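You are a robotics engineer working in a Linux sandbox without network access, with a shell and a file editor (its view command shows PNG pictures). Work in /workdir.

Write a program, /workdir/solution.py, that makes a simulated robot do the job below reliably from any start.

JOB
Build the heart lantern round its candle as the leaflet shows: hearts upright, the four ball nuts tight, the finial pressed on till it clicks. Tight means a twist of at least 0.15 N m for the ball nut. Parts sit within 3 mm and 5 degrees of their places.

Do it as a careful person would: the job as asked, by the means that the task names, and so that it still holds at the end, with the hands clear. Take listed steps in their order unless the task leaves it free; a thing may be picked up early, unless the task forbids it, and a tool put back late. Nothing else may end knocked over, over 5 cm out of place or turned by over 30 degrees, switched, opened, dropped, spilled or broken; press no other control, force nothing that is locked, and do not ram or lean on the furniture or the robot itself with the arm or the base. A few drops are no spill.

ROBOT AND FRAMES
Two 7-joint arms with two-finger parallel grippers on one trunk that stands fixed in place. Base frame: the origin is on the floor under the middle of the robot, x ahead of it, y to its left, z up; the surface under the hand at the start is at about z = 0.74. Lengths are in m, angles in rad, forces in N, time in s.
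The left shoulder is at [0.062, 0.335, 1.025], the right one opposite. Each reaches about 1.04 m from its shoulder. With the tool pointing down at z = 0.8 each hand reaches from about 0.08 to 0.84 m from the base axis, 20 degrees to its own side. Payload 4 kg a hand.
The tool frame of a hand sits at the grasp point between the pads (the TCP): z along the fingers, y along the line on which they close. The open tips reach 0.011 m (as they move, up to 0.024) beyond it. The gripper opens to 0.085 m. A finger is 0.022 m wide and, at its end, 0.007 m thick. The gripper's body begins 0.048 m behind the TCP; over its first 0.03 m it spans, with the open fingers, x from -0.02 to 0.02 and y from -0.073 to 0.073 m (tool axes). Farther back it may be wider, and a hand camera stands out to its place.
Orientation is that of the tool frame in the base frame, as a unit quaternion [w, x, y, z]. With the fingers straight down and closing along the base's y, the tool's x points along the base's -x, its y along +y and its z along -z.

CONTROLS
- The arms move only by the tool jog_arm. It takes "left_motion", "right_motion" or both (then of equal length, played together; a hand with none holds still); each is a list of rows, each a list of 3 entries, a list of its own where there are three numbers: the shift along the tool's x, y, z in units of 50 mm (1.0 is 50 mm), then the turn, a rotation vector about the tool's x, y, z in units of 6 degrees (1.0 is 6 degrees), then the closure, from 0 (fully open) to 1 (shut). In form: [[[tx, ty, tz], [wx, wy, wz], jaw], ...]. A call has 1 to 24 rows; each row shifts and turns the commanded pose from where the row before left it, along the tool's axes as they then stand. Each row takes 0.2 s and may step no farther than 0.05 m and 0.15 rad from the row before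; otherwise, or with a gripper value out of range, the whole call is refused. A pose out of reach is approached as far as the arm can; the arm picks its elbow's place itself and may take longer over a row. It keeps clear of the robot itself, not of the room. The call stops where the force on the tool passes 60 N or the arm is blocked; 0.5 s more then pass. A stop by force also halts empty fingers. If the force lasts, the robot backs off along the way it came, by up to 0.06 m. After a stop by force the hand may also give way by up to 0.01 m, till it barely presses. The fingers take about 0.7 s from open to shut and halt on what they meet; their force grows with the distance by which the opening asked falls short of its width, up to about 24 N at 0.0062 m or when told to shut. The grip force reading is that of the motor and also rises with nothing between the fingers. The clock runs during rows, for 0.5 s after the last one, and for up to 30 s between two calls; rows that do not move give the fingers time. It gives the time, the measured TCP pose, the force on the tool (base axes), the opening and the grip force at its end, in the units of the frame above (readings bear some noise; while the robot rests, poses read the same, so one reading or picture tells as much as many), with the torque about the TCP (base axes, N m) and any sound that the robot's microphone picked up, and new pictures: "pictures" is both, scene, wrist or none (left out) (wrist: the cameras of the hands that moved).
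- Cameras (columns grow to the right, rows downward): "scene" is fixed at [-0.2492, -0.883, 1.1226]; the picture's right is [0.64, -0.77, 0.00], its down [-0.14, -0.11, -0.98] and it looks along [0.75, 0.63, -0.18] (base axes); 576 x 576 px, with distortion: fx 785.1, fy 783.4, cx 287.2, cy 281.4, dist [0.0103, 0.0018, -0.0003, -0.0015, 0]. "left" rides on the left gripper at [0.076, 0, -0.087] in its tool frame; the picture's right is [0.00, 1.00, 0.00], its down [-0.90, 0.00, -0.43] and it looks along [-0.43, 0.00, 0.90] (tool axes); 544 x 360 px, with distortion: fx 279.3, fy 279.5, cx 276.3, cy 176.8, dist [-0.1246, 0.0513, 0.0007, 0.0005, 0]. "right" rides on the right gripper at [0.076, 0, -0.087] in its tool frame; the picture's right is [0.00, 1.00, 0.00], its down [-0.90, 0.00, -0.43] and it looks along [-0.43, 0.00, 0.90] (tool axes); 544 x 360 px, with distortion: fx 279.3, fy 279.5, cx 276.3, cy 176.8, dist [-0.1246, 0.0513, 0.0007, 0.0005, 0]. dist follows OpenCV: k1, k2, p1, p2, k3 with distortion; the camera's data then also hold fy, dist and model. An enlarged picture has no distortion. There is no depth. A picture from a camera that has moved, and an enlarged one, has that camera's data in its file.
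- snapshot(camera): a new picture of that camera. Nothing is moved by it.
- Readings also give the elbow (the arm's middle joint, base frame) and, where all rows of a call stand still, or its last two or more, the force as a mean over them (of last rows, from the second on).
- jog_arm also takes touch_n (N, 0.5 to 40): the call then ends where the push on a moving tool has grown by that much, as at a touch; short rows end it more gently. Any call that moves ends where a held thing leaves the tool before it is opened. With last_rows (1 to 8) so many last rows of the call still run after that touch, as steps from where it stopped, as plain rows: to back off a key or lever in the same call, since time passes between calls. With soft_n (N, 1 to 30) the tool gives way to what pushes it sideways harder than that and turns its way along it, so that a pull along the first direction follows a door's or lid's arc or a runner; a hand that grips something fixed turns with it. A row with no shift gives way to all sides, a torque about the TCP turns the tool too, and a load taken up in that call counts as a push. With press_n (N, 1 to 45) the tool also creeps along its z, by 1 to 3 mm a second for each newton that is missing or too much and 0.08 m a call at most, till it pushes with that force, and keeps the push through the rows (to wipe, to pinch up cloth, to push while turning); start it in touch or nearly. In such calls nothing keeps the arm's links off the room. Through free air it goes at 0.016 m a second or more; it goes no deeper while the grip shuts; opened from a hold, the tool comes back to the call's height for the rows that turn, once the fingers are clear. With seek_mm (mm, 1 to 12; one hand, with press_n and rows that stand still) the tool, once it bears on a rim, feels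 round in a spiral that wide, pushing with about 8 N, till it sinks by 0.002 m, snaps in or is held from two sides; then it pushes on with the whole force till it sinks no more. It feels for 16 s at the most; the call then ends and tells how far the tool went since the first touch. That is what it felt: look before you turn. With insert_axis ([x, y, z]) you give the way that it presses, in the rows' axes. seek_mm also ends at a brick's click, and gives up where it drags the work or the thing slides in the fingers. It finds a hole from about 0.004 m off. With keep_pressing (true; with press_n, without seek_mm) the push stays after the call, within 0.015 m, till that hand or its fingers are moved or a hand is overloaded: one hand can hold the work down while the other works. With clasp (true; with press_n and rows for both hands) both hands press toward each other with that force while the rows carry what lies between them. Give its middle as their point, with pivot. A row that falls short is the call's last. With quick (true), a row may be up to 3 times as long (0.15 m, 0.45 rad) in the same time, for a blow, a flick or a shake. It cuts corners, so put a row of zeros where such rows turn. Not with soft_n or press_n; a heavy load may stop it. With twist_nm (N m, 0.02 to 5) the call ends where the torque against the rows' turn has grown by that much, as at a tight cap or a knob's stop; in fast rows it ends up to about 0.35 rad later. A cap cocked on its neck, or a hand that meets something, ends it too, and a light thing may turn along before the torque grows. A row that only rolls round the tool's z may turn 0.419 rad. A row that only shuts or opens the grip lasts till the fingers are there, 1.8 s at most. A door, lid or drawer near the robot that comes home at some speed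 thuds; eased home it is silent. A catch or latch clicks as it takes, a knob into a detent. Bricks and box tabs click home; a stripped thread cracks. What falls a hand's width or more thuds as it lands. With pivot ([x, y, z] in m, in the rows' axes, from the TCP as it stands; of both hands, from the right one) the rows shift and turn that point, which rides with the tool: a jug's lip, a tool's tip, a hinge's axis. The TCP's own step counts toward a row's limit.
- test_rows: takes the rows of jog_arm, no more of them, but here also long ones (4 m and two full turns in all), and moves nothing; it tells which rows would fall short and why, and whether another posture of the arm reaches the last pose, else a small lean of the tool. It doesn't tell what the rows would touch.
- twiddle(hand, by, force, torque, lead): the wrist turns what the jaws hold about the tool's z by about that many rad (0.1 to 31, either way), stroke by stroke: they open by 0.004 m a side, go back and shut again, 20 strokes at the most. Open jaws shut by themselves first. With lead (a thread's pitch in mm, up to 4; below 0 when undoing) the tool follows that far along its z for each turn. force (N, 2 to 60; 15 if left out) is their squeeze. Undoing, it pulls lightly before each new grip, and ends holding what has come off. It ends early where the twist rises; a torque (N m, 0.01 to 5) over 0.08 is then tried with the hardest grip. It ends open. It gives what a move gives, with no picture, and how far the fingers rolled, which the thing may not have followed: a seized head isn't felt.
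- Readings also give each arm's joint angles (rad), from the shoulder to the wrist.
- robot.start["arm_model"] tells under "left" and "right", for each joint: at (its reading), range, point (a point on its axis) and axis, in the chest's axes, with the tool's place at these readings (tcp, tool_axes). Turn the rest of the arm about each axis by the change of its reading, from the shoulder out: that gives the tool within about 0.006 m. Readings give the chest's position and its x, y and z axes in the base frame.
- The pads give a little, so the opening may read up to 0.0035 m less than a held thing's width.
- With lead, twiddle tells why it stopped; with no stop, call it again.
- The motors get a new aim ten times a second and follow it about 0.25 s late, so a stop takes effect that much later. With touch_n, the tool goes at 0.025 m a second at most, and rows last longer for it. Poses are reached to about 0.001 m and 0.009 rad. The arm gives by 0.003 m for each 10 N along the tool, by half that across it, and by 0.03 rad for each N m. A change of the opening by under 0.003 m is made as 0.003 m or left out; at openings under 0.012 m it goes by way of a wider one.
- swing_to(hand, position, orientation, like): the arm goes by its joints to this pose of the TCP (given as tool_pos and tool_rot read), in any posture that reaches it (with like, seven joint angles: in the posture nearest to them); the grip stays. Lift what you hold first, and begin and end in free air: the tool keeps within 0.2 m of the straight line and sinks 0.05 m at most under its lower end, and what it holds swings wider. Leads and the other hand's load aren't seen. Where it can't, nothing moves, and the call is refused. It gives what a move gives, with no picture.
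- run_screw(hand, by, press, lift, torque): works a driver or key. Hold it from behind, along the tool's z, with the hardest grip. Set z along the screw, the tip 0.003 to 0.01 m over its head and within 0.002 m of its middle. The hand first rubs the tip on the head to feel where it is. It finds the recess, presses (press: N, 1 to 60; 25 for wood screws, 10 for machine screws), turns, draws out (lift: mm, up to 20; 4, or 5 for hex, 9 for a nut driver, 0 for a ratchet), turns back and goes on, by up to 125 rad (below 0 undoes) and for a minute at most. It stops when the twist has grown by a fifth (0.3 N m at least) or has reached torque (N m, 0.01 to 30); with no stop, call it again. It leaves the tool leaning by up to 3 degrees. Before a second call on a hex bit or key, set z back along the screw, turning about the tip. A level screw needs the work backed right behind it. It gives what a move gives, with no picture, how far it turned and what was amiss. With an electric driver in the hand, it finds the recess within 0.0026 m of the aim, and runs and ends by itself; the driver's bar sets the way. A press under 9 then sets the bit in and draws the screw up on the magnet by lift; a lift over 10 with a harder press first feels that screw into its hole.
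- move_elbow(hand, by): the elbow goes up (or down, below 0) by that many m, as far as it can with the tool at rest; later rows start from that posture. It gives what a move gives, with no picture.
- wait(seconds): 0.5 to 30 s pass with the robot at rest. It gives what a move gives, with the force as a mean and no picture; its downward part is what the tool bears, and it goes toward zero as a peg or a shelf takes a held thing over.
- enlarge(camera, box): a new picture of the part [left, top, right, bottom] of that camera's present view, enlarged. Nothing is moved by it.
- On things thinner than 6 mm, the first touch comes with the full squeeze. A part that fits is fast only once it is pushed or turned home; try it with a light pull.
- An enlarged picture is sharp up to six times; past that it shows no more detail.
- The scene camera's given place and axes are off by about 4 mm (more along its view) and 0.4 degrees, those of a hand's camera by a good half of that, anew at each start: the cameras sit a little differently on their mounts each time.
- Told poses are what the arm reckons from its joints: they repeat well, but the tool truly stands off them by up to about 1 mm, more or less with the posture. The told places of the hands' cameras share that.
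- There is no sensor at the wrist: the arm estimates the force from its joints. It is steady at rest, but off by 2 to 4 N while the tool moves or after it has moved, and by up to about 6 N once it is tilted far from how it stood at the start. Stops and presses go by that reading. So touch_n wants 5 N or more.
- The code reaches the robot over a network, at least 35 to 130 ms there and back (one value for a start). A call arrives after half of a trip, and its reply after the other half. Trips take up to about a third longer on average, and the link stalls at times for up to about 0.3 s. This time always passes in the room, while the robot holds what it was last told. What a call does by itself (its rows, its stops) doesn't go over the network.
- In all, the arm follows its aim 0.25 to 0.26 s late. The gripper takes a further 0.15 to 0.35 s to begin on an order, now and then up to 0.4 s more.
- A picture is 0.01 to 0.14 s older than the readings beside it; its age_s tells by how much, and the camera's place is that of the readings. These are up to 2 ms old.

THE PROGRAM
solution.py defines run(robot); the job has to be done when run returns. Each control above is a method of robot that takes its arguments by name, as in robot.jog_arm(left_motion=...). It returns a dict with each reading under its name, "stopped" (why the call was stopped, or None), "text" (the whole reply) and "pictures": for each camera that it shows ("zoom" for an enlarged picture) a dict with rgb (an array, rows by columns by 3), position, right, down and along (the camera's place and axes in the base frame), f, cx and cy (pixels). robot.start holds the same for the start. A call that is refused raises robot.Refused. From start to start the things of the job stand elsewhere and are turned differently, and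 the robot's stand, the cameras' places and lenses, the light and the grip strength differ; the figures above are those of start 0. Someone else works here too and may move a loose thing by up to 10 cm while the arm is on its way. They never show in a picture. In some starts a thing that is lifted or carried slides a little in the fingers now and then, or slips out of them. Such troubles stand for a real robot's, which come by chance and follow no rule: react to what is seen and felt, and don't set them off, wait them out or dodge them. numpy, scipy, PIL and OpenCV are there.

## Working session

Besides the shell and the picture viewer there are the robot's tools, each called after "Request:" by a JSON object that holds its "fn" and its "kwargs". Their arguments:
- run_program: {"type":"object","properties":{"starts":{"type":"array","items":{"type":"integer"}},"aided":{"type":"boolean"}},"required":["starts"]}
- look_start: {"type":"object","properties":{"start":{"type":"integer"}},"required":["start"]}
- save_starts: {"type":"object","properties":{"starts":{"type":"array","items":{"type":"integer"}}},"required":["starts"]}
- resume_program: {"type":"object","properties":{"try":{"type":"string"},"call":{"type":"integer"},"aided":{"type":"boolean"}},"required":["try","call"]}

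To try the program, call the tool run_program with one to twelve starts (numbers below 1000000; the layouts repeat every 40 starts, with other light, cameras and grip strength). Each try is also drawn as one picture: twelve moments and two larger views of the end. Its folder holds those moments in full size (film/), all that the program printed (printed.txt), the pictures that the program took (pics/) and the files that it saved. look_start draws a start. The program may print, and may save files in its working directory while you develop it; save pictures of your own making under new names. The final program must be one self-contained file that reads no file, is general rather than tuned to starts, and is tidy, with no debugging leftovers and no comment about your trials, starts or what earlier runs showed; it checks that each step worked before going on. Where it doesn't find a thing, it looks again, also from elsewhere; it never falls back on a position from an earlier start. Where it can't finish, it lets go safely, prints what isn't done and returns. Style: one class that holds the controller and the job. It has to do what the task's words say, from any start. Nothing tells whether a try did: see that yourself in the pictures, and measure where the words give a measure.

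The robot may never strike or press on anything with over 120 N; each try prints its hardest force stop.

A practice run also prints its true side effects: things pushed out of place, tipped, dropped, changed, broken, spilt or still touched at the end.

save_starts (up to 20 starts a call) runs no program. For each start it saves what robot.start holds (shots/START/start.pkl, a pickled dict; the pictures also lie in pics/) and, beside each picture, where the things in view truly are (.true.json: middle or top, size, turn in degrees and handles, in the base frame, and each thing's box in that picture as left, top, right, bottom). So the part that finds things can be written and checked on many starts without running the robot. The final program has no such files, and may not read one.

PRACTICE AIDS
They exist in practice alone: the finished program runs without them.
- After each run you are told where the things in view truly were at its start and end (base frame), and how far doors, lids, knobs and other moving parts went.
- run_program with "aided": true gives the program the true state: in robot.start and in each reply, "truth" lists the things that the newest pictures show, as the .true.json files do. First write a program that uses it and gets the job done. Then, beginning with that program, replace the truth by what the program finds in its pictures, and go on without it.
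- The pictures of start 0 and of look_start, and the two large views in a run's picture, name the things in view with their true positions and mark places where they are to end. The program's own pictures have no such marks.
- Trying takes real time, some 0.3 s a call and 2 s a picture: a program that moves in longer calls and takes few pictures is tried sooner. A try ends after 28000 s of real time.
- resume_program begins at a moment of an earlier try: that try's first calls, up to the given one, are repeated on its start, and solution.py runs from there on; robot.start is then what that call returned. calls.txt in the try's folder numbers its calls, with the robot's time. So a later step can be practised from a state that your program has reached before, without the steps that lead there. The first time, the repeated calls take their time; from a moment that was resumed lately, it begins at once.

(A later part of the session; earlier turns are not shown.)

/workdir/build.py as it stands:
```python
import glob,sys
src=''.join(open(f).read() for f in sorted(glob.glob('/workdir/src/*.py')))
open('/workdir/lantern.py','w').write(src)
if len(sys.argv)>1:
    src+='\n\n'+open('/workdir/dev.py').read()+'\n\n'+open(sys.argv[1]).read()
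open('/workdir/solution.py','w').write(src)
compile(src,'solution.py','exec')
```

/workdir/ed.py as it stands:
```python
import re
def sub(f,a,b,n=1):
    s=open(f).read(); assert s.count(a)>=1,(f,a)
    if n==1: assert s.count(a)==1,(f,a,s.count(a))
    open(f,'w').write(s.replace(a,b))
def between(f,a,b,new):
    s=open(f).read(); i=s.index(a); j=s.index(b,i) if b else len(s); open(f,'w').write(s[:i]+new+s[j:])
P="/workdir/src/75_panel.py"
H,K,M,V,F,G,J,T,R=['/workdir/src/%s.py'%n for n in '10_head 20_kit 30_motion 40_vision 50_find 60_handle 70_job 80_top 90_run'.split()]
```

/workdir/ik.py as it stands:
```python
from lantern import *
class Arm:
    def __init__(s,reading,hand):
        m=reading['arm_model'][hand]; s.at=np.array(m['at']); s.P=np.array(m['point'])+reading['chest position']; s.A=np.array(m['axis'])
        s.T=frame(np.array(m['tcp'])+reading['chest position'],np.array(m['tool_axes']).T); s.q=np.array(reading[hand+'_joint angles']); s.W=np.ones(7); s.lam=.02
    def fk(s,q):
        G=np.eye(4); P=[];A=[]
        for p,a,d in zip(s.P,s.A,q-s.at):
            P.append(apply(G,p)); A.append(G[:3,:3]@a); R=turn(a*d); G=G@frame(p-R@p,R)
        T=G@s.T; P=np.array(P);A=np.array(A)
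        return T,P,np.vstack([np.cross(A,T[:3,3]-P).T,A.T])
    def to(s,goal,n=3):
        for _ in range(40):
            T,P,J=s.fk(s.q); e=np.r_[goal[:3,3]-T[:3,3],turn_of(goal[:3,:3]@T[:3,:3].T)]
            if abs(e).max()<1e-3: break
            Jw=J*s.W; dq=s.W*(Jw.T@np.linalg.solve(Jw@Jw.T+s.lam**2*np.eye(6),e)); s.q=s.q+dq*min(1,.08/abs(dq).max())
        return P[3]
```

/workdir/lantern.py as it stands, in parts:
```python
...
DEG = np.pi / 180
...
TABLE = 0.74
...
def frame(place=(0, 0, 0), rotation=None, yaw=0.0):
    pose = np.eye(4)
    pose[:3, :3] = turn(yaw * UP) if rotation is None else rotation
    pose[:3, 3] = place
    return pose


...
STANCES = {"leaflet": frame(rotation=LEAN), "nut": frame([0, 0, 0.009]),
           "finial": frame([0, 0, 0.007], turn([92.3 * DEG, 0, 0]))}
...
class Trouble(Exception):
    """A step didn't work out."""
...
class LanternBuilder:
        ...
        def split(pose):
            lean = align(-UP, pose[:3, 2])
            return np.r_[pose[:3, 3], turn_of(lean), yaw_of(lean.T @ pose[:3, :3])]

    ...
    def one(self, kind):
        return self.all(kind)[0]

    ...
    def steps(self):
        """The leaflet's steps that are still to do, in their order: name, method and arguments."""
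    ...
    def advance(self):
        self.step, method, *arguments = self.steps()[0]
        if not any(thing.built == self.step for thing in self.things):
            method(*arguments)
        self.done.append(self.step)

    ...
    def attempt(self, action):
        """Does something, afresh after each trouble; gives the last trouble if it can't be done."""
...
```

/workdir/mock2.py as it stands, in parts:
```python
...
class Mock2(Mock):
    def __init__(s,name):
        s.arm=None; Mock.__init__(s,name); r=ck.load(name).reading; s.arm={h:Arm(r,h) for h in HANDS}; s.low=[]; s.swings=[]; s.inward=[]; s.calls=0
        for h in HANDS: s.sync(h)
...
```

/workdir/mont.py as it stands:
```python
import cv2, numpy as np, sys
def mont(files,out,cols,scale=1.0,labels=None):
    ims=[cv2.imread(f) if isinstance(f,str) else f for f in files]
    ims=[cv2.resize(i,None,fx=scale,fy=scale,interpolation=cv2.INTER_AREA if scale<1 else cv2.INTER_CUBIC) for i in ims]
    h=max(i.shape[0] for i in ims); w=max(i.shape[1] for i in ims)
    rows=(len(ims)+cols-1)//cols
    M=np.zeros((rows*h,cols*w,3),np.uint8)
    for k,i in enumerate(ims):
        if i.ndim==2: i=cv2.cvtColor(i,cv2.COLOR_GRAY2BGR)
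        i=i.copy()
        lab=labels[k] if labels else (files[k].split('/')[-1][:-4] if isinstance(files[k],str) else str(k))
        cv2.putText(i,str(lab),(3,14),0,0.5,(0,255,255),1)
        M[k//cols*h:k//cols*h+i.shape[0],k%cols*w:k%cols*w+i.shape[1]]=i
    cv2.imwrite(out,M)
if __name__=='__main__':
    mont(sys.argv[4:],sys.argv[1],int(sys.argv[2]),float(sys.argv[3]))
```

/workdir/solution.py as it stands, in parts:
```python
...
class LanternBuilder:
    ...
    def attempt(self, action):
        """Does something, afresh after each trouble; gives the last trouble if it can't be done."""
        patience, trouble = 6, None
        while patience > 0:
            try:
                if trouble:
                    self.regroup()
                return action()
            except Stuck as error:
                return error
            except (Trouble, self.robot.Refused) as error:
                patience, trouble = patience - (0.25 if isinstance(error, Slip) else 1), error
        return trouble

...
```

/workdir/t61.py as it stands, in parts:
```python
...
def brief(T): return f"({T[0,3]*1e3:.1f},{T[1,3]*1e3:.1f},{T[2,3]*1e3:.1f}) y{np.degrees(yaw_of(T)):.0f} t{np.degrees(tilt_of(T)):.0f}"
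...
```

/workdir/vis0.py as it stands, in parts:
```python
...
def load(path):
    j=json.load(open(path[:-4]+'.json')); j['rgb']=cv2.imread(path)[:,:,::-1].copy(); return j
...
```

```bash
cd /workdir && cat > t62.py <<'E'
from mock2 import *
def _init(e,*a): Exception.__init__(e,*a); print('TROUBLE',a[0],[f.name for f in traceback.extract_stack()][-6:-1],file=sys.stderr)
Trouble.__init__=_init
s=Mock2('057_start36/finding_the_parts'); s.tilts=[]; s.done=['finding the parts']
with contextlib.redirect_stdout(io.StringIO()):
    while len(s.steps())>1: s.advance()
t=s.one('finial'); t.pose=frame([.80,.05,TABLE],yaw=75*DEG+np.pi)@STANCES['finial']; print(brief(t.pose),brief(s.one('leaflet').pose))
s.loud=True
print(s.attempt(s.advance))
E
timeout 300 python3 t62.py 2>&1 | cut -c1-200 | head -40; python3 - <<'E'
import json,glob,numpy as np
for f in sorted(glob.glob('/workdir/runs/054_start36/pics/*.json')):
    n=int(f.split('/')[-1].split('_')[0])
    if 55<n<190:
        d=json.load(open(f)); print(f.split('/')[-1][:3],np.round(d.get('position',0),3),np.round(d.get('along',0),2),end=' | ')
E
```

```text
(800,50,747) y-105 t88 (879,-71,740) y-2 t31
   meet (575,-224,891) y90 t36 (575,-240,880) y-0 t56
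   r (587,-78,1080) y-73 t25 [ 0.2  0.7  0.   0.9 -0.4  1.6 -1.5]
   r (450,-385,1080) y-0 t0 [-0.1  0.2  0.   1.5  0.   1.4  0.1]
   l (782,55,974) y-15 t18 [ 0.4  1.1  0.   0.4  0.   1.4 -0.1]
   l (782,55,823) y-15 t18 [ 0.4  1.1  0.   0.7  0.   1.  -0.1]
   l (792,52,790) y-15 t18 [ 0.4  1.2  0.   0.7  0.   1.  -0.1]
   l (800,50,766) y-15 t18 [ 0.4  1.3  0.   0.6  0.   1.  -0.1]
   l (800,50,766) y-15 t18 [ 0.4  1.3  0.   0.6  0.   1.  -0.1]
   l (800,50,778) y-15 t18 [ 0.4  1.2  0.   0.6  0.   1.  -0.1]
   l (800,50,921) y-15 t19 [ 0.4  1.1  0.   0.4  0.   1.3 -0.1]
   l (555,270,921) y60 t18 [ 0.3  0.5  0.   1.6  0.4  1.  -1.6]
   l (555,270,801) y60 t18 [ 0.3  0.7  0.   1.7  0.5  0.7 -1.8]
   l (555,270,775) y60 t18 [ 0.3  0.8  0.   1.8  0.5  0.6 -1.8]
   l (555,270,775) y60 t18 [ 0.3  0.8  0.   1.8  0.5  0.6 -1.8]
   l (547,257,823) y60 t18 [ 0.3  0.7  0.   1.7  0.5  0.7 -1.8]
   l (547,257,840) y60 t18 [ 0.3  0.6  0.   1.7  0.5  0.8 -1.7]
   l (555,270,840) y60 t0 [ 0.1  0.7  0.   1.6 -0.   0.9 -1.2]
   l (555,270,805) y60 t0 [ 0.1  0.7  0.   1.6 -0.   0.8 -1.2]
   l (555,270,780) y60 t0 [ 0.1  0.8  0.   1.6 -0.   0.7 -1.2]
   l (555,270,780) y60 t0 [ 0.1  0.8  0.   1.6 -0.   0.7 -1.2]
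   l (555,270,792) y60 t0 [ 0.1  0.8  0.   1.6 -0.   0.7 -1.2]
   l (555,270,991) y60 t0 [ 0.1  0.5  0.   1.4 -0.   1.3 -1.2]
   l (575,-224,991) y90 t36 [ 0.6  0.9  0.   0.8 -0.6  1.1 -2. ]
   l (575,-224,891) y90 t36 [ 0.6  1.   0.   1.  -0.7  0.9 -1.8]
   r (575,-273,1080) y-0 t56 [-0.4  0.6  0.   1.3 -0.9  1.7  0.5]
   r (575,-273,903) y-0 t56 [-0.4  0.9  0.   1.5 -0.9  1.4  0.8]
   r (575,-239,881) y-0 t56 [-0.3  0.9  0.   1.5 -1.   1.3  0.8]
   r (575,-239,881) y-0 t56 [-0.3  0.9  0.   1.5 -1.   1.3  0.8]
   l (575,-224,891) y90 t36 [ 0.6  1.   0.   1.  -0.7  0.9 -1.8]
   l (575,-195,931) y90 t36 [ 0.6  0.9  0.   1.  -0.7  0.9 -1.8]
   l (575,-195,1080) y90 t36 [ 0.6  0.8  0.   0.7 -0.5  1.3 -2.1]
   l (450,385,1080) y0 t0 [-0.1  0.2  0.   1.5 -0.   1.4  0.1]
   r (575,-239,1012) y-0 t56 [-0.3  0.7  0.   1.4 -0.9  1.5  0.6]
   r (525,-0,1012) y90 t0 [ 0.6  0.7  0.   1.  -0.   1.5  0.9]
   r (525,-0,992) y90 t0 [0.6 0.7 0.  1.1 0.  1.4 0.9]
   r (525,-0,971) y90 t0 [0.6 0.7 0.  1.1 0.  1.3 0.9]
   r (525,-0,957) y90 t0 [0.6 0.7 0.  1.1 0.  1.3 0.9]
   r (525,-0,957) y90 t0 [0.6 0.7 0.  1.1 0.  1.3 0.9]
   r (525,-0,959) y90 t0 [ 0.6  0.7  0.   1.1 -0.   1.3  0.9]
059 [ 0.671 -0.012  1.027] [-0.08 -0.42 -0.9 ] | 066 [0.775 0.071 0.911] [-0.43  0.   -0.9 ] | 076 [ 0.715 -0.009  0.91 ] [-0.    0.43 -0.9 ] | 080 [ 0.631 -0.054  1.22 ] [ 0.  0. -1.] | 083 [0.579 0.066 1.221] [ 0.  0. -1.] | 087 [0.63  0.187 1.221] [ 0.  0. -1.] | 090 [ 0.784 -0.047  1.048] [ 0.21  0.27 -0.94] | 094 [0.85  0.044 1.057] [-0.08 -0.14 -0.99] | 098 [0.789 0.133 1.028] [ 0.17 -0.53 -0.83] | 101 [0.8   0.031 0.93 ] [-0.13 -0.02 -0.99] | 114 [0.658 0.013 0.882] [ 0.69  0.08 -0.72] | 119 [ 0.631 -0.092  1.22 ] [-0.  0. -1.] | 122 [0.631 0.028 1.22 ] [-0.  0. -1.] | 125 [0.631 0.147 1.22 ] [-0.  0.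 -1.] | 129 [ 0.802 -0.031  1.048] [ 0.26  0.26 -0.93] | 132 [0.867 0.062 1.059] [-0.02 -0.15 -0.99] | 136 [0.809 0.149 1.028] [ 0.21 -0.53 -0.82] | 140 [0.66  0.011 0.914] [-0.38  0.22 -0.9 ] | 156 [0.612 0.005 0.914] [-0.38  0.21 -0.9 ] | 173 [ 0.767 -0.134  0.916] [-0.42  0.08 -0.91] | 180 [ 0.601 -0.047  0.905] [-0.42 -0.01 -0.91] | 186 [0.702 0.217 0.938] [-0.3   0.31 -0.9 ] | 
```

```bash
cd /workdir && python3 - <<'E'
from ed import *
sub(R,"patience, trouble = 6, None","patience, trouble = 10, None")
E
python3 build.py && awk 'length>120' solution.py | wc -l && cp solution.py final_058.py && rm -rf src_058 && cp -r src src_058 && (timeout 250 python3 mock2.py finding_the_parts 3 & timeout 250 python3 mock2.py finding_the_parts 15; wait); python3 t61.py 35; tail -5 solution.py; df -h /workdir | tail -1
```

```text
0
15 wall 0.561 ok calls 635 least 0.102 swings 2 [0.002 0.006] low z 1.06 [ 0.975  2.324 -0.375  1.966]
3 wall 0.667 ok calls 634 least 0.106 swings 0 [0 0] low z 1.07 [ 0.913  2.254 -0.433  2.001]
35 5 None [0.37, 0.46, 0.49, 0.61] ['(541.6,258.9,785.0) y78 t0'] 4.6s
(0.5,-84.5,45.0) y84 t0 ['(426.0,213.0,749.0) y0 t0', '(364.0,231.0,749.0) y0 t0', '(362.0,459.0,749.0) y0 t0', '(496.0,449.9,764.0) y0 t0']
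35 10 None [0.15, 0.55, 0.54, 0.55] ['(541.8,258.8,785.0) y76 t0'] 8.3s
(0.6,-84.6,45.0) y82 t0 ['(496.0,449.9,764.0) y0 t0', '(362.0,459.0,749.0) y0 t0', '(362.0,233.0,749.0) y0 t0', '(426.0,215.0,749.0) y0 t0']
35 15 None [0.14, 0.52, 0.52, 0.51] ['(541.8,258.9,785.0) y76 t0'] 11.9s
(0.6,-84.5,45.0) y82 t0 ['(496.0,449.9,764.0) y0 t0', '(362.0,459.0,749.0) y0 t0', '(362.0,233.0,749.0) y0 t0', '(426.0,213.0,749.0) y0 t0']
        self.attempt(self.withdraw)


def run(robot):
    LanternBuilder(robot).build()
/dev/vda        252G  8.1G   74G  10% /
```

Request:
{"fn": "run_program", "kwargs": {"starts": [435,436,400,401,403,406,409,412,413,415,416,419]}}

```text
start 435: the program ran to its end; ended at 1798 s after 624 calls; force stops 0; side effects: none; picture: runs/058_start435/film.png
truly, at the start (base frame, m): lantern base middle [0.588, 0.049, 0.749], turned 125.0 degrees; corner post middle [0.654, 0.424, 0.821], turned -95.0 degrees; red heart panel middle [0.676, -0.24, 0.807], turned -100.0 degrees; corner post middle [0.649, 0.366, 0.821], turned -95.0 degrees; pink heart panel middle [0.654, -0.366, 0.807], turned -100.0 degrees; corner post middle [0.644, 0.309, 0.821], turned -95.0 degrees; red heart panel middle [0.599, -0.356, 0.807], turned -100.0 degrees; corner post middle [0.638, 0.251, 0.821], turned -95.0 degrees; pink heart panel middle [0.622, -0.23, 0.807], turned -100.0 degrees; gold candle cup middle [0.552, 0.346, 0.769], turned -95.0 degrees; battery pillar candle middle [0.559, 0.426, 0.799], turned -95.0 degrees; lantern roof middle [0.481, -0.27, 0.787], turned -100.0 degrees; ball nut middle [0.492, 0.453, 0.766], turned 110.0 degrees; ball nut middle [0.359, 0.234, 0.751], turned 6.0 degrees; ball nut middle [0.422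, 0.216, 0.75], turned -108.0 degrees; ball nut middle [0.357, 0.461, 0.751], turned 36.0 degrees
truly, at the end (base frame, m): lantern base middle [0.494, 0.007, 0.749], turned 89.0 degrees; corner post middle [0.44, 0.064, 0.824], turned 85.0 degrees; red heart panel middle [0.439, 0.008, 0.822], turned -91.0 degrees; corner post middle [0.55, 0.061, 0.824], turned -4.0 degrees; pink heart panel middle [0.495, 0.062, 0.822], turned 179.0 degrees; corner post middle [0.548, -0.049, 0.824], turned -95.0 degrees; corner post middle [0.438, -0.046, 0.824], turned 175.0 degrees; pink heart panel middle [0.493, -0.048, 0.822], turned -1.0 degrees; gold candle cup middle [0.494, 0.008, 0.759], turned 174.0 degrees; battery pillar candle middle [0.495, 0.007, 0.793], turned -157.0 degrees; lantern roof middle [0.494, 0.008, 0.905], turned -91.0 degrees; ball nut middle [0.55, 0.061, 0.907], turned 167.0 degrees; ball nut middle [0.548, -0.049, 0.907], turned 176.0 degrees; ball nut middle [0.438, -0.046, 0.907], turned -178.0 degrees; ball nut middle [0.44, 0.064, 0.907], turned 64.0 degrees; heart finial middle [0.494, 0.008, 0.936], turned -91.0 degrees
The lantern is built.

start 436: the program ran to its end; ended at 2023 s after 699 calls; force stops 0; side effects: none; picture: runs/058_start436/film.png
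truly, at the start (base frame, m): lantern base middle [0.702, -0.073, 0.749], turned -101.0 degrees; corner post middle [0.745, 0.355, 0.821], turned -91.0 degrees; red heart panel middle [0.773, -0.352, 0.807], turned -102.0 degrees; corner post middle [0.744, 0.297, 0.821], turned -91.0 degrees; pink heart panel middle [0.745, -0.477, 0.807], turned -102.0 degrees; corner post middle [0.743, 0.239, 0.821], turned -91.0 degrees; red heart panel middle [0.692, -0.465, 0.807], turned -102.0 degrees; corner post middle [0.742, 0.181, 0.821], turned -91.0 degrees; pink heart panel middle [0.719, -0.34, 0.807], turned -102.0 degrees; gold candle cup middle [0.649, 0.269, 0.769], turned -91.0 degrees; battery pillar candle middle [0.65, 0.349, 0.799], turned -91.0 degrees; lantern roof middle [0.577, -0.374, 0.787], turned -102.0 degrees; ball nut middle [0.595, 0.046, 0.751], turned 92.0 degrees; ball nut middle [0.548, 0.041, 0.751], turned -89.0 degrees; ball nut middle [0.588, 0.326, 0.766], turned -123.0 degrees; ball nut middle [0.68, 0.156, 0.766], turned -96.0 degrees
truly, at the end (base frame, m): lantern base middle [0.526, 0.0, 0.749], turned -92.0 degrees; corner post middle [0.473, 0.057, 0.824], turned 84.0 degrees; red heart panel middle [0.471, 0.002, 0.822], turned -92.0 degrees; corner post middle [0.583, 0.052, 0.824], turned -6.0 degrees; pink heart panel middle [0.528, 0.055, 0.822], turned 178.0 degrees; corner post middle [0.579, -0.057, 0.824], turned -96.0 degrees; red heart panel middle [0.581, -0.003, 0.822], turned -92.0 degrees; corner post middle [0.469, -0.053, 0.824], turned 174.0 degrees; pink heart panel middle [0.524, -0.055, 0.822], turned -2.0 degrees; gold candle cup middle [0.525, -0.001, 0.759], turned -94.0 degrees; battery pillar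 candle middle [0.526, 0.0, 0.793], turned -122.0 degrees; lantern roof middle [0.526, 0.0, 0.905], turned -93.0 degrees; ball nut middle [0.583, 0.052, 0.907], turned -164.0 degrees; ball nut middle [0.579, -0.057, 0.907], turned -35.0 degrees; ball nut middle [0.473, 0.057, 0.907], turned -66.0 degrees; ball nut middle [0.469, -0.053, 0.907], turned -27.0 degrees
The lantern is built.

start 400: the program ran to its end; ended at 1772 s after 605 calls; force stops 0; side effects: none; picture: runs/058_start400/film.png
truly, at the start (base frame, m): lantern base middle [0.653, -0.019, 0.749], turned 92.0 degrees; corner post middle [0.776, 0.36, 0.821], turned -103.0 degrees; red heart panel middle [0.773, -0.226, 0.807], turned -86.0 degrees; corner post middle [0.763, 0.303, 0.821], turned -103.0 degrees; pink heart panel middle [0.781, -0.354, 0.807], turned -86.0 degrees; corner post middle [0.749, 0.247, 0.821], turned -103.0 degrees; red heart panel middle [0.726, -0.357, 0.807], turned -86.0 degrees; corner post middle [0.736, 0.19, 0.821], turned -103.0 degrees; pink heart panel middle [0.718, -0.229, 0.807], turned -86.0 degrees; gold candle cup middle [0.663, 0.296, 0.769], turned -103.0 degrees; battery pillar candle middle [0.733, 0.108, 0.784], turned 85.0 degrees; lantern roof middle [0.59, -0.301, 0.787], turned -86.0 degrees; ball nut middle [0.668, 0.399, 0.766], turned 154.0 degrees; ball nut middle [0.533, 0.002, 0.751], turned 50.0 degrees; ball nut middle [0.654, 0.163, 0.751], turned 180.0 degrees; ball nut middle [0.8, 0.398, 0.751], turned -169.0 degrees
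truly, at the end (base frame, m): lantern base middle [0.528, 0.001, 0.749], turned 89.0 degrees; corner post middle [0.474, 0.057, 0.824], turned 85.0 degrees; red heart panel middle [0.473, 0.001, 0.822], turned -90.0 degrees; corner post middle [0.584, 0.055, 0.824], turned -5.0 degrees; pink heart panel middle [0.529, 0.056, 0.822], turned 180.0 degrees; corner post middle [0.582, -0.055, 0.824], turned -95.0 degrees; red heart panel middle [0.583, -0.001, 0.822], turned 90.0 degrees; corner post middle [0.472, -0.053, 0.824], turned 176.0 degrees; pink heart panel middle [0.527, -0.054, 0.822], turned 0.0 degrees; gold candle cup middle [0.529, 0.0, 0.759], turned -165.0 degrees; battery pillar candle middle [0.529, 0.0, 0.793], turned 84.0 degrees; lantern roof middle [0.528, 0.001, 0.905], turned -91.0 degrees; ball nut middle [0.584, 0.055, 0.907], turned -140.0 degrees; ball nut middle [0.582, -0.055, 0.907], turned 138.0 degrees; ball nut middle [0.472, -0.053, 0.907], turned -27.0 degrees; ball nut middle [0.474, 0.057, 0.907], turned -133.0 degrees
The lantern is built.

start 401: the program ran to its end; ended at 1909 s after 687 calls; force stops 0; side effects: none; picture: runs/058_start401/film.png
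truly, at the start (base frame, m): lantern base middle [0.563, -0.055, 0.749], turned -108.0 degrees; corner post middle [0.651, 0.381, 0.821], turned -91.0 degrees; red heart panel middle [0.679, -0.27, 0.807], turned -93.0 degrees; corner post middle [0.65, 0.323, 0.821], turned -91.0 degrees; pink heart panel middle [0.672, -0.398, 0.807], turned -93.0 degrees; corner post middle [0.648, 0.265, 0.821], turned -91.0 degrees; red heart panel middle [0.617, -0.395, 0.807], turned -93.0 degrees; corner post middle [0.647, 0.207, 0.821], turned -91.0 degrees; pink heart panel middle [0.624, -0.268, 0.807], turned -93.0 degrees; gold candle cup middle [0.554, 0.296, 0.769], turned -91.0 degrees; battery pillar candle middle [0.556, 0.376, 0.799], turned -91.0 degrees; lantern roof middle [0.489, -0.325, 0.787], turned -93.0 degrees; ball nut middle [0.377, 0.24, 0.751], turned 86.0 degrees; ball nut middle [0.657, 0.459, 0.751], turned -107.0 degrees; ball nut middle [0.441, -0.03, 0.751], turned 80.0 degrees; ball nut middle [0.382, 0.05, 0.751], turned 29.0 degrees
truly, at the end (base frame, m): lantern base middle [0.494, 0.0, 0.749], turned -93.0 degrees; corner post middle [0.442, 0.058, 0.824], turned 83.0 degrees; red heart panel middle [0.439, 0.003, 0.822], turned -92.0 degrees; corner post middle [0.552, 0.052, 0.824], turned -5.0 degrees; pink heart panel middle [0.497, 0.055, 0.822], turned 177.0 degrees; corner post middle [0.546, -0.058, 0.825], turned -97.0 degrees; red heart panel middle [0.549, -0.003, 0.822], turned 88.0 degrees; corner post middle [0.436, -0.052, 0.825], turned 174.0 degrees; pink heart panel middle [0.491, -0.055, 0.822], turned -3.0 degrees; gold candle cup middle [0.495, 0.0, 0.759], turned -87.0 degrees; battery pillar candle middle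 [0.495, 0.0, 0.793], turned -111.0 degrees; lantern roof middle [0.493, 0.001, 0.905], turned -93.0 degrees; ball nut middle [0.546, -0.058, 0.907], turned 156.0 degrees; ball nut middle [0.442, 0.058, 0.907], turned -73.0 degrees; ball nut middle [0.436, -0.052, 0.907], turned 177.0 degrees; ball nut middle [0.551, 0.052, 0.907], turned 149.0 degrees
The lantern is built.

start 403: the program ran to its end; ended at 1988 s after 659 calls; force stops 0; side effects: none; picture: runs/058_start403/film.png
truly, at the start (base frame, m): lantern base middle [0.636, 0.016, 0.749], turned -4.0 degrees; corner post middle [0.686, 0.491, 0.821], turned -81.0 degrees; red heart panel middle [0.736, -0.195, 0.807], turned -98.0 degrees; corner post middle [0.696, 0.434, 0.821], turned -81.0 degrees; pink heart panel middle [0.718, -0.322, 0.807], turned -98.0 degrees; corner post middle [0.705, 0.377, 0.821], turned -81.0 degrees; red heart panel middle [0.664, -0.314, 0.807], turned -98.0 degrees; corner post middle [0.714, 0.32, 0.821], turned -81.0 degrees; pink heart panel middle [0.682, -0.188, 0.807], turned -98.0 degrees; gold candle cup middle [0.606, 0.39, 0.769], turned -81.0 degrees; battery pillar candle middle [0.594, 0.469, 0.799], turned -81.0 degrees; lantern roof middle [0.542, -0.233, 0.787], turned -98.0 degrees; ball nut middle [0.46, 0.481, 0.766], turned 98.0 degrees; ball nut middle [0.44, 0.085, 0.751], turned 136.0 degrees; ball nut middle [0.421, 0.21, 0.751], turned 12.0 degrees; ball nut middle [0.522, 0.111, 0.751], turned -144.0 degrees
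truly, at the end (base frame, m): lantern base middle [0.504, 0.001, 0.749], turned -2.0 degrees; corner post middle [0.451, 0.058, 0.824], turned 85.0 degrees; red heart panel middle [0.449, 0.003, 0.822], turned -92.0 degrees; corner post middle [0.561, 0.053, 0.824], turned -5.0 degrees; pink heart panel middle [0.506, 0.056, 0.822], turned 178.0 degrees; corner post middle [0.557, -0.056, 0.824], turned -96.0 degrees; red heart panel middle [0.559, -0.002, 0.822], turned -92.0 degrees; corner post middle [0.447, -0.052, 0.824], turned 174.0 degrees; pink heart panel middle [0.502, -0.054, 0.822], turned -2.0 degrees; gold candle cup middle [0.504, 0.0, 0.759], turned -83.0 degrees; battery pillar candle middle [0.504, 0.0, 0.793], turned -143.0 degrees; lantern roof middle [0.504, 0.001, 0.905], turned -92.0 degrees; ball nut middle [0.451, 0.058, 0.907], turned 134.0 degrees; ball nut middle [0.561, 0.053, 0.907], turned -124.0 degrees; ball nut middle [0.447, -0.052, 0.907], turned 82.0 degrees; ball nut middle [0.557, -0.056, 0.907], turned -64.0 degrees
The lantern is built.

start 406: the program ran to its end; ended at 1736 s after 552 calls; force stops 0; side effects: none; picture: runs/058_start406/film.png
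truly, at the start (base frame, m): lantern base middle [0.51, 0.057, 0.749], turned 44.0 degrees; corner post middle [0.645, 0.437, 0.821], turned -90.0 degrees; red heart panel middle [0.662, -0.22, 0.807], turned -80.0 degrees; corner post middle [0.645, 0.379, 0.821], turned -90.0 degrees; pink heart panel middle [0.684, -0.346, 0.807], turned -80.0 degrees; corner post middle [0.645, 0.321, 0.821], turned -90.0 degrees; red heart panel middle [0.63, -0.356, 0.807], turned -80.0 degrees; corner post middle [0.645, 0.263, 0.821], turned -90.0 degrees; pink heart panel middle [0.608, -0.23, 0.807], turned -80.0 degrees; gold candle cup middle [0.55, 0.35, 0.769], turned -90.0 degrees; battery pillar candle middle [0.55, 0.43, 0.799], turned -90.0 degrees; lantern roof middle [0.489, -0.315, 0.787], turned -80.0 degrees; ball nut middle [0.383, 0.436, 0.751], turned -144.0 degrees; ball nut middle [0.639, 0.487, 0.751], turned 93.0 degrees; ball nut middle [0.37, 0.164, 0.751], turned 129.0 degrees; ball nut middle [0.494, 0.399, 0.766], turned 67.0 degrees
truly, at the end (base frame, m): lantern base middle [0.495, 0.008, 0.749], turned 88.0 degrees; corner post middle [0.442, 0.064, 0.824], turned 84.0 degrees; red heart panel middle [0.44, 0.009, 0.822], turned -91.0 degrees; corner post middle [0.552, 0.061, 0.824], turned -5.0 degrees; pink heart panel middle [0.497, 0.063, 0.822], turned 179.0 degrees; corner post middle [0.549, -0.049, 0.824], turned -96.0 degrees; red heart panel middle [0.551, 0.006, 0.822], turned 89.0 degrees; corner post middle [0.439, -0.045, 0.824], turned 175.0 degrees; pink heart panel middle [0.493, -0.047, 0.822], turned -1.0 degrees; gold candle cup middle [0.496, 0.008, 0.759], turned 178.0 degrees; battery pillar candle middle [0.496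, 0.008, 0.793], turned -152.0 degrees; lantern roof middle [0.495, 0.008, 0.905], turned -92.0 degrees; ball nut middle [0.552, 0.061, 0.907], turned -74.0 degrees; ball nut middle [0.442, 0.064, 0.907], turned 55.0 degrees; ball nut middle [0.439, -0.045, 0.907], turned -151.0 degrees; ball nut middle [0.549, -0.049, 0.907], turned 105.0 degrees
The lantern is built.

start 409: the program ran to its end; ended at 2007 s after 695 calls; force stops 0; side effects: none; picture: runs/058_start409/film.png
truly, at the start (base frame, m): lantern base middle [0.551, -0.117, 0.749], turned 104.0 degrees; corner post middle [0.645, 0.287, 0.821], turned -90.0 degrees; red heart panel middle [0.691, -0.36, 0.807], turned -91.0 degrees; corner post middle [0.645, 0.229, 0.821], turned -90.0 degrees; pink heart panel middle [0.688, -0.487, 0.807], turned -91.0 degrees; corner post middle [0.645, 0.171, 0.821], turned -90.0 degrees; red heart panel middle [0.633, -0.486, 0.807], turned -91.0 degrees; corner post middle [0.645, 0.113, 0.821], turned -90.0 degrees; pink heart panel middle [0.636, -0.358, 0.807], turned -91.0 degrees; gold candle cup middle [0.55, 0.2, 0.769], turned -90.0 degrees; battery pillar candle middle [0.429, 0.032, 0.784], turned 157.0 degrees; lantern roof middle [0.502, -0.419, 0.787], turned -91.0 degrees; ball nut middle [0.727, 0.12, 0.751], turned 64.0 degrees; ball nut middle [0.579, 0.346, 0.751], turned -128.0 degrees; ball nut middle [0.671, 0.059, 0.751], turned -44.0 degrees; ball nut middle [0.386, 0.179, 0.751], turned 60.0 degrees
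truly, at the end (base frame, m): lantern base middle [0.49, -0.007, 0.749], turned 88.0 degrees; corner post middle [0.438, 0.05, 0.824], turned 84.0 degrees; red heart panel middle [0.436, -0.005, 0.822], turned -92.0 degrees; corner post middle [0.548, 0.045, 0.824], turned -6.0 degrees; pink heart panel middle [0.493, 0.048, 0.822], turned 178.0 degrees; corner post middle [0.543, -0.065, 0.824], turned -96.0 degrees; red heart panel middle [0.546, -0.009, 0.822], turned 88.0 degrees; corner post middle [0.433, -0.06, 0.824], turned 174.0 degrees; pink heart panel middle [0.488, -0.062, 0.822], turned -2.0 degrees; gold candle cup middle [0.491, -0.007, 0.759], turned -92.0 degrees; battery pillar candle middle [0.491, -0.008, 0.793], turned 155.0 degrees; lantern roof middle [0.49, -0.007, 0.905], turned -93.0 degrees; ball nut middle [0.548, 0.045, 0.907], turned 127.0 degrees; ball nut middle [0.438, 0.05, 0.907], turned -154.0 degrees; ball nut middle [0.433, -0.06, 0.907], turned 74.0 degrees; ball nut middle [0.543, -0.065, 0.907], turned 115.0 degrees
The lantern is built.

start 412: the program ran to its end; ended at 1743 s after 574 calls; force stops 0; side effects: none; picture: runs/058_start412/film.png
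truly, at the start (base frame, m): lantern base middle [0.588, -0.039, 0.749], turned -47.0 degrees; corner post middle [0.645, 0.394, 0.821], turned -86.0 degrees; red heart panel middle [0.658, -0.242, 0.807], turned -83.0 degrees; corner post middle [0.649, 0.336, 0.821], turned -86.0 degrees; pink heart panel middle [0.674, -0.369, 0.807], turned -83.0 degrees; corner post middle [0.652, 0.278, 0.821], turned -86.0 degrees; red heart panel middle [0.62, -0.376, 0.807], turned -83.0 degrees; corner post middle [0.656, 0.221, 0.821], turned -86.0 degrees; pink heart panel middle [0.603, -0.249, 0.807], turned -83.0 degrees; gold candle cup middle [0.556, 0.301, 0.769], turned -86.0 degrees; battery pillar candle middle [0.551, 0.381, 0.799], turned -86.0 degrees; lantern roof middle [0.48, -0.329, 0.787], turned -83.0 degrees; ball nut middle [0.563, 0.46, 0.751], turned -168.0 degrees; ball nut middle [0.455, 0.264, 0.766], turned -134.0 degrees; ball nut middle [0.47, 0.126, 0.751], turned 104.0 degrees; heart finial middle [0.668, 0.111, 0.747], turned -77.0 degrees
truly, at the end (base frame, m): lantern base middle [0.491, -0.009, 0.749], turned -90.0 degrees; corner post middle [0.437, 0.046, 0.824], turned 86.0 degrees; red heart panel middle [0.436, -0.009, 0.822], turned -90.0 degrees; corner post middle [0.546, 0.046, 0.824], turned -3.0 degrees; pink heart panel middle [0.492, 0.046, 0.822], turned -180.0 degrees; corner post middle [0.546, -0.064, 0.824], turned -94.0 degrees; red heart panel middle [0.546, -0.01, 0.822], turned 91.0 degrees; corner post middle [0.436, -0.064, 0.824], turned 176.0 degrees; pink heart panel middle [0.491, -0.064, 0.822], turned 0.0 degrees; gold candle cup middle [0.492, -0.009, 0.759], turned -88.0 degrees; battery pillar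 candle middle [0.492, -0.009, 0.793], turned -117.0 degrees; lantern roof middle [0.491, -0.009, 0.905], turned -90.0 degrees; ball nut middle [0.546, 0.046, 0.907], turned -128.0 degrees; ball nut middle [0.436, -0.064, 0.907], turned -78.0 degrees; ball nut middle [0.437, 0.046, 0.907], turned -171.0 degrees; ball nut middle [0.546, -0.064, 0.907], turned -170.0 degrees
The lantern is built.

start 413: the program ran to its end; ended at 959 s after 487 calls; force stops 0; side effects: lantern post on the floor; picture: runs/058_start413/film.png
truly, at the start (base frame, m): lantern base middle [0.695, -0.097, 0.749], turned 11.0 degrees; corner post middle [0.745, 0.337, 0.821], turned -90.0 degrees; red heart panel middle [0.758, -0.307, 0.807], turned -84.0 degrees; corner post middle [0.745, 0.279, 0.821], turned -90.0 degrees; pink heart panel middle [0.772, -0.434, 0.807], turned -84.0 degrees; corner post middle [0.745, 0.221, 0.821], turned -90.0 degrees; red heart panel middle [0.717, -0.44, 0.807], turned -84.0 degrees; corner post middle [0.745, 0.163, 0.821], turned -90.0 degrees; pink heart panel middle [0.703, -0.313, 0.807], turned -84.0 degrees; gold candle cup middle [0.65, 0.25, 0.769], turned -90.0 degrees; battery pillar candle middle [0.65, 0.33, 0.799], turned -90.0 degrees; lantern roof middle [0.579, -0.391, 0.787], turned -84.0 degrees; ball nut middle [0.707, 0.227, 0.766], turned -153.0 degrees; ball nut middle [0.681, 0.404, 0.751], turned 176.0 degrees; ball nut middle [0.528, -0.12, 0.751], turned -147.0 degrees; ball nut middle [0.807, 0.161, 0.751], turned -117.0 degrees
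truly, at the end (base frame, m): lantern base middle [0.528, 0.001, 0.749], turned 0.0 degrees; corner post middle [0.504, 0.371, 0.009], turned -34.0 degrees; red heart panel middle [0.758, -0.307, 0.807], turned -84.0 degrees; corner post middle [0.584, 0.055, 0.824], turned 0.0 degrees; pink heart panel middle [0.772, -0.434, 0.807], turned -84.0 degrees; corner post middle [0.583, -0.054, 0.824], turned -90.0 degrees; red heart panel middle [0.717, -0.44, 0.807], turned -84.0 degrees; corner post middle [0.473, -0.054, 0.824], turned 180.0 degrees; pink heart panel middle [0.703, -0.313, 0.807], turned -84.0 degrees; gold candle cup middle [0.528, 0.0, 0.759], turned -90.0 degrees; battery pillar candle middle [0.529, 0.0, 0.793], turned -120.0 degrees; lantern roof middle [0.579, -0.391, 0.787], turned -84.0 degrees; ball nut middle [0.707, 0.227, 0.766], turned -153.0 degrees; ball nut middle [0.681, 0.404, 0.751], turned 176.0 degrees; ball nut middle [0.556, 0.188, 0.766], turned -117.0 degrees; ball nut middle [0.807, 0.161, 0.751], turned -117.0 degrees
Stopped because the post wasn't found again. Not done: post 4, red panel 1, red panel 2, pink panel 1, pink panel 2, the roof, nut 1, nut 2, nut 3, nut 4, tightening nut 1, tightening nut 2, tightening nut 3, tightening nut 4, the finial.

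start 415: the program ran to its end; ended at 1721 s after 563 calls; force stops 0; side effects: none; picture: runs/058_start415/film.png
truly, at the start (base frame, m): lantern base middle [0.568, -0.031, 0.749], turned -11.0 degrees; corner post middle [0.731, 0.362, 0.821], turned -93.0 degrees; red heart panel middle [0.715, -0.252, 0.807], turned -84.0 degrees; corner post middle [0.727, 0.304, 0.821], turned -93.0 degrees; pink heart panel middle [0.729, -0.379, 0.807], turned -84.0 degrees; corner post middle [0.724, 0.246, 0.821], turned -93.0 degrees; red heart panel middle [0.674, -0.385, 0.807], turned -84.0 degrees; corner post middle [0.72, 0.188, 0.821], turned -93.0 degrees; pink heart panel middle [0.66, -0.258, 0.807], turned -84.0 degrees; gold candle cup middle [0.631, 0.281, 0.769], turned -93.0 degrees; battery pillar candle middle [0.635, 0.361, 0.799], turned -93.0 degrees; lantern roof middle [0.536, -0.336, 0.787], turned -84.0 degrees; ball nut middle [0.688, 0.434, 0.751], turned -110.0 degrees; ball nut middle [0.41, 0.363, 0.751], turned -154.0 degrees; ball nut middle [0.687, 0.341, 0.766], turned -154.0 degrees; ball nut middle [0.477, 0.096, 0.751], turned 168.0 degrees
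truly, at the end (base frame, m): lantern base middle [0.504, 0.001, 0.749], turned -1.0 degrees; corner post middle [0.45, 0.057, 0.824], turned 85.0 degrees; red heart panel middle [0.448, 0.002, 0.822], turned -91.0 degrees; corner post middle [0.56, 0.055, 0.824], turned -5.0 degrees; pink heart panel middle [0.505, 0.056, 0.822], turned 179.0 degrees; corner post middle [0.557, -0.055, 0.824], turned -95.0 degrees; red heart panel middle [0.559, 0.0, 0.822], turned 89.0 degrees; corner post middle [0.447, -0.053, 0.824], turned 175.0 degrees; pink heart panel middle [0.502, -0.054, 0.822], turned -1.0 degrees; gold candle cup middle [0.504, 0.001, 0.759], turned -95.0 degrees; battery pillar candle middle [0.504, 0.0, 0.793], turned -125.0 degrees; lantern roof middle [0.503, 0.001, 0.905], turned -91.0 degrees; ball nut middle [0.45, 0.057, 0.907], turned -57.0 degrees; ball nut middle [0.557, -0.055, 0.907], turned -101.0 degrees; ball nut middle [0.56, 0.055, 0.907], turned -89.0 degrees; ball nut middle [0.447, -0.052, 0.907], turned -123.0 degrees
The lantern is built.

start 416: the program ran to its end; ended at 139 s after 80 calls; force stops 0; side effects: none; picture: runs/058_start416/film.png
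truly, at the start (base frame, m): lantern base middle [0.673, 0.062, 0.749], turned -93.0 degrees; corner post middle [0.745, 0.487, 0.821], turned -90.0 degrees; red heart panel middle [0.77, -0.114, 0.807], turned -85.0 degrees; corner post middle [0.745, 0.429, 0.821], turned -90.0 degrees; pink heart panel middle [0.781, -0.241, 0.807], turned -85.0 degrees; corner post middle [0.745, 0.371, 0.821], turned -90.0 degrees; red heart panel middle [0.726, -0.246, 0.807], turned -85.0 degrees; corner post middle [0.745, 0.313, 0.821], turned -90.0 degrees; pink heart panel middle [0.715, -0.118, 0.807], turned -85.0 degrees; gold candle cup middle [0.65, 0.4, 0.769], turned -90.0 degrees; battery pillar candle middle [0.827, 0.471, 0.784], turned 3.0 degrees; lantern roof middle [0.589, -0.194, 0.787], turned -85.0 degrees; ball nut middle [0.471, 0.447, 0.751], turned -5.0 degrees; ball nut middle [0.599, 0.308, 0.766], turned -80.0 degrees; ball nut middle [0.691, 0.286, 0.766], turned 36.0 degrees; ball nut middle [0.751, 0.568, 0.751], turned 136.0 degrees
truly, at the end (base frame, m): lantern base middle [0.525, 0.031, 0.749], turned -90.0 degrees; corner post middle [0.745, 0.487, 0.821], turned -90.0 degrees; red heart panel middle [0.77, -0.114, 0.807], turned -85.0 degrees; corner post middle [0.745, 0.429, 0.821], turned -90.0 degrees; pink heart panel middle [0.781, -0.241, 0.807], turned -85.0 degrees; corner post middle [0.745, 0.371, 0.821], turned -90.0 degrees; red heart panel middle [0.726, -0.246, 0.807], turned -85.0 degrees; corner post middle [0.745, 0.313, 0.821], turned -90.0 degrees; pink heart panel middle [0.715, -0.118, 0.807], turned -85.0 degrees; gold candle cup middle [0.525, 0.03, 0.759], turned 180.0 degrees; battery pillar candle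 middle [0.827, 0.471, 0.784], turned 3.0 degrees; lantern roof middle [0.589, -0.194, 0.787], turned -85.0 degrees; ball nut middle [0.471, 0.447, 0.751], turned -5.0 degrees; ball nut middle [0.599, 0.308, 0.766], turned -80.0 degrees; ball nut middle [0.691, 0.286, 0.766], turned 36.0 degrees; ball nut middle [0.751, 0.568, 0.751], turned 136.0 degrees
Stopped because there is no room or reach to take the candle. Not done: the candle, post 1, post 2, post 3, post 4, red panel 1, red panel 2, pink panel 1, pink panel 2, the roof, nut 1, nut 2, nut 3, nut 4, tightening nut 1, tightening nut 2, tightening nut 3, tightening nut 4, the finial.

start 419: the program ran to its end; ended at 1867 s after 651 calls; force stops 0; side effects: none; picture: runs/058_start419/film.png
truly, at the start (base frame, m): lantern base middle [0.598, -0.151, 0.749], turned 107.0 degrees; corner post middle [0.679, 0.327, 0.821], turned -92.0 degrees; red heart panel middle [0.712, -0.342, 0.807], turned -79.0 degrees; corner post middle [0.677, 0.269, 0.821], turned -92.0 degrees; pink heart panel middle [0.736, -0.468, 0.807], turned -79.0 degrees; corner post middle [0.676, 0.211, 0.821], turned -92.0 degrees; red heart panel middle [0.682, -0.478, 0.807], turned -79.0 degrees; corner post middle [0.674, 0.153, 0.821], turned -92.0 degrees; pink heart panel middle [0.658, -0.352, 0.807], turned -79.0 degrees; gold candle cup middle [0.581, 0.243, 0.769], turned -92.0 degrees; battery pillar candle middle [0.511, 0.006, 0.784], turned -160.0 degrees; lantern roof middle [0.54, -0.44, 0.787], turned -79.0 degrees; ball nut middle [0.408, 0.278, 0.751], turned -2.0 degrees; ball nut middle [0.588, 0.002, 0.751], turned -40.0 degrees; ball nut middle [0.435, 0.101, 0.751], turned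 134.0 degrees; ball nut middle [0.636, 0.37, 0.751], turned -48.0 degrees
truly, at the end (base frame, m): lantern base middle [0.491, -0.006, 0.749], turned 88.0 degrees; corner post middle [0.437, 0.051, 0.824], turned 85.0 degrees; red heart panel middle [0.436, -0.004, 0.822], turned 89.0 degrees; corner post middle [0.547, 0.047, 0.824], turned -5.0 degrees; pink heart panel middle [0.493, 0.049, 0.822], turned 179.0 degrees; corner post middle [0.544, -0.063, 0.824], turned -96.0 degrees; red heart panel middle [0.546, -0.008, 0.822], turned 89.0 degrees; corner post middle [0.434, -0.059, 0.824], turned 175.0 degrees; pink heart panel middle [0.489, -0.061, 0.822], turned -1.0 degrees; gold candle cup middle [0.491, -0.006, 0.759], turned -92.0 degrees; battery pillar candle middle [0.491, -0.006, 0.793], turned -165.0 degrees; lantern roof middle [0.491, -0.006, 0.905], turned -91.0 degrees; ball nut middle [0.544, -0.063, 0.907], turned 59.0 degrees; ball nut middle [0.434, -0.059, 0.907], turned 21.0 degrees; ball nut middle [0.437, 0.051, 0.907], turned -100.0 degrees; ball nut middle [0.547, 0.047, 0.907], turned -69.0 degrees
Stopped because the finial didn't click. Not done: the finial.
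```

```bash
cd /workdir; tail -32 runs/058_start419/calls.txt | awk '{printf "%s:%s:%s  ", $1,$2,$4}'; echo; P=runs/058_start419/pics; ls $P | grep png | tail -8 | tr '\n' ' '; ls runs/058_start419/film; python3 mont.py v/a.png 3 0.8 $(ls $P/*.png | tail -6); echo; ls runs/058_start413/pics | grep png | tr '\n' ' '
```

```text
620:1806.6:jog_arm  621:1808.3:jog_arm  622:1810.2:jog_arm  623:1810.3:enlarge  624:1813.1:jog_arm  625:1815.3:jog_arm  626:1817.6:jog_arm  627:1819.0:jog_arm  628:1820.2:jog_arm  629:1821.7:jog_arm  630:1823.5:jog_arm  631:1827.8:jog_arm  632:1829.5:jog_arm  633:1834.3:jog_arm  634:1835.5:jog_arm  635:1835.7:enlarge  636:1836.2:enlarge  637:1837.5:jog_arm  638:1837.7:enlarge  639:1839.5:jog_arm  640:1841.5:jog_arm  641:1844.1:jog_arm  642:1846.7:jog_arm  643:1849.4:jog_arm  644:1852.0:jog_arm  645:1854.6:jog_arm  646:1857.3:jog_arm  647:1858.1:jog_arm  648:1860.4:jog_arm  649:1862.0:jog_arm  650:1863.6:jog_arm  651:1867.1:jog_arm  
648_zoom.png 650_zoom.png 664_zoom.png 678_zoom.png 687_zoom.png 699_zoom.png 700_zoom.png 702_zoom.png 00_0s.png
01_49s.png
02_98s.png
03_148s.png
04_230s.png
05_360s.png
06_547s.png
07_788s.png
08_1040s.png
09_1240s.png
10_1589s.png
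11_1867s.png

000_left.png 000_right.png 000_scene.png 010_right.png 013_right.png 020_left.png 023_left.png 027_left.png 031_zoom.png 035_zoom.png 038_zoom.png 042_zoom.png 048_zoom.png 052_zoom.png 056_zoom.png 059_zoom.png 067_zoom.png 085_zoom.png 104_zoom.png 112_zoom.png 118_zoom.png 127_zoom.png 128_zoom.png 136_zoom.png 146_zoom.png 147_zoom.png 155_zoom.png 165_zoom.png 166_zoom.png 168_zoom.png 176_zoom.png 185_zoom.png 186_zoom.png 193_zoom.png 202_zoom.png 203_zoom.png 205_zoom.png 213_zoom.png 223_zoom.png 226_zoom.png 230_zoom.png 234_zoom.png 237_zoom.png 241_zoom.png 245_zoom.png 248_zoom.png 251_zoom.png 254_zoom.png 258_zoom.png 261_zoom.png 265_zoom.png 268_zoom.png 272_zoom.png 275_zoom.png 279_zoom.png 282_zoom.png 285_zoom.png 288_zoom.png 291_zoom.png 295_zoom.png 299_zoom.png 301_zoom.png 304_zoom.png 307_zoom.png 311_zoom.png 314_zoom.png 317_zoom.png 320_zoom.png 326_zoom.png 329_zoom.png 332_zoom.png 336_zoom.png 340_zoom.png 343_zoom.png 348_zoom.png 351_zoom.png 354_zoom.png 358_zoom.png 361_zoom.png 364_zoom.png 367_zoom.png 370_zoom.png 373_zoom.png 379_zoom.png 382_zoom.png 385_zoom.png 388_zoom.png 392_zoom.png 395_zoom.png 398_zoom.png 401_zoom.png 404_zoom.png 409_zoom.png 412_zoom.png 416_zoom.png 419_zoom.png 422_zoom.png 426_zoom.png 430_zoom.png 433_zoom.png 436_zoom.png 441_zoom.png 444_zoom.png 447_zoom.png 451_zoom.png 454_zoom.png 457_zoom.png 460_zoom.png 463_zoom.png 466_zoom.png 471_zoom.png 474_zoom.png 477_zoom.png 483_zoom.png 486_zoom.png 489_zoom.png 492_zoom.png 496_zoom.png 501_zoom.png 504_zoom.png 507_zoom.png 510_zoom.png 513_zoom.png 516_zoom.png 519_zoom.png 523_zoom.png 526_zoom.png 529_zoom.png 532_zoom.png 535_zoom.png 538_zoom.png 
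```

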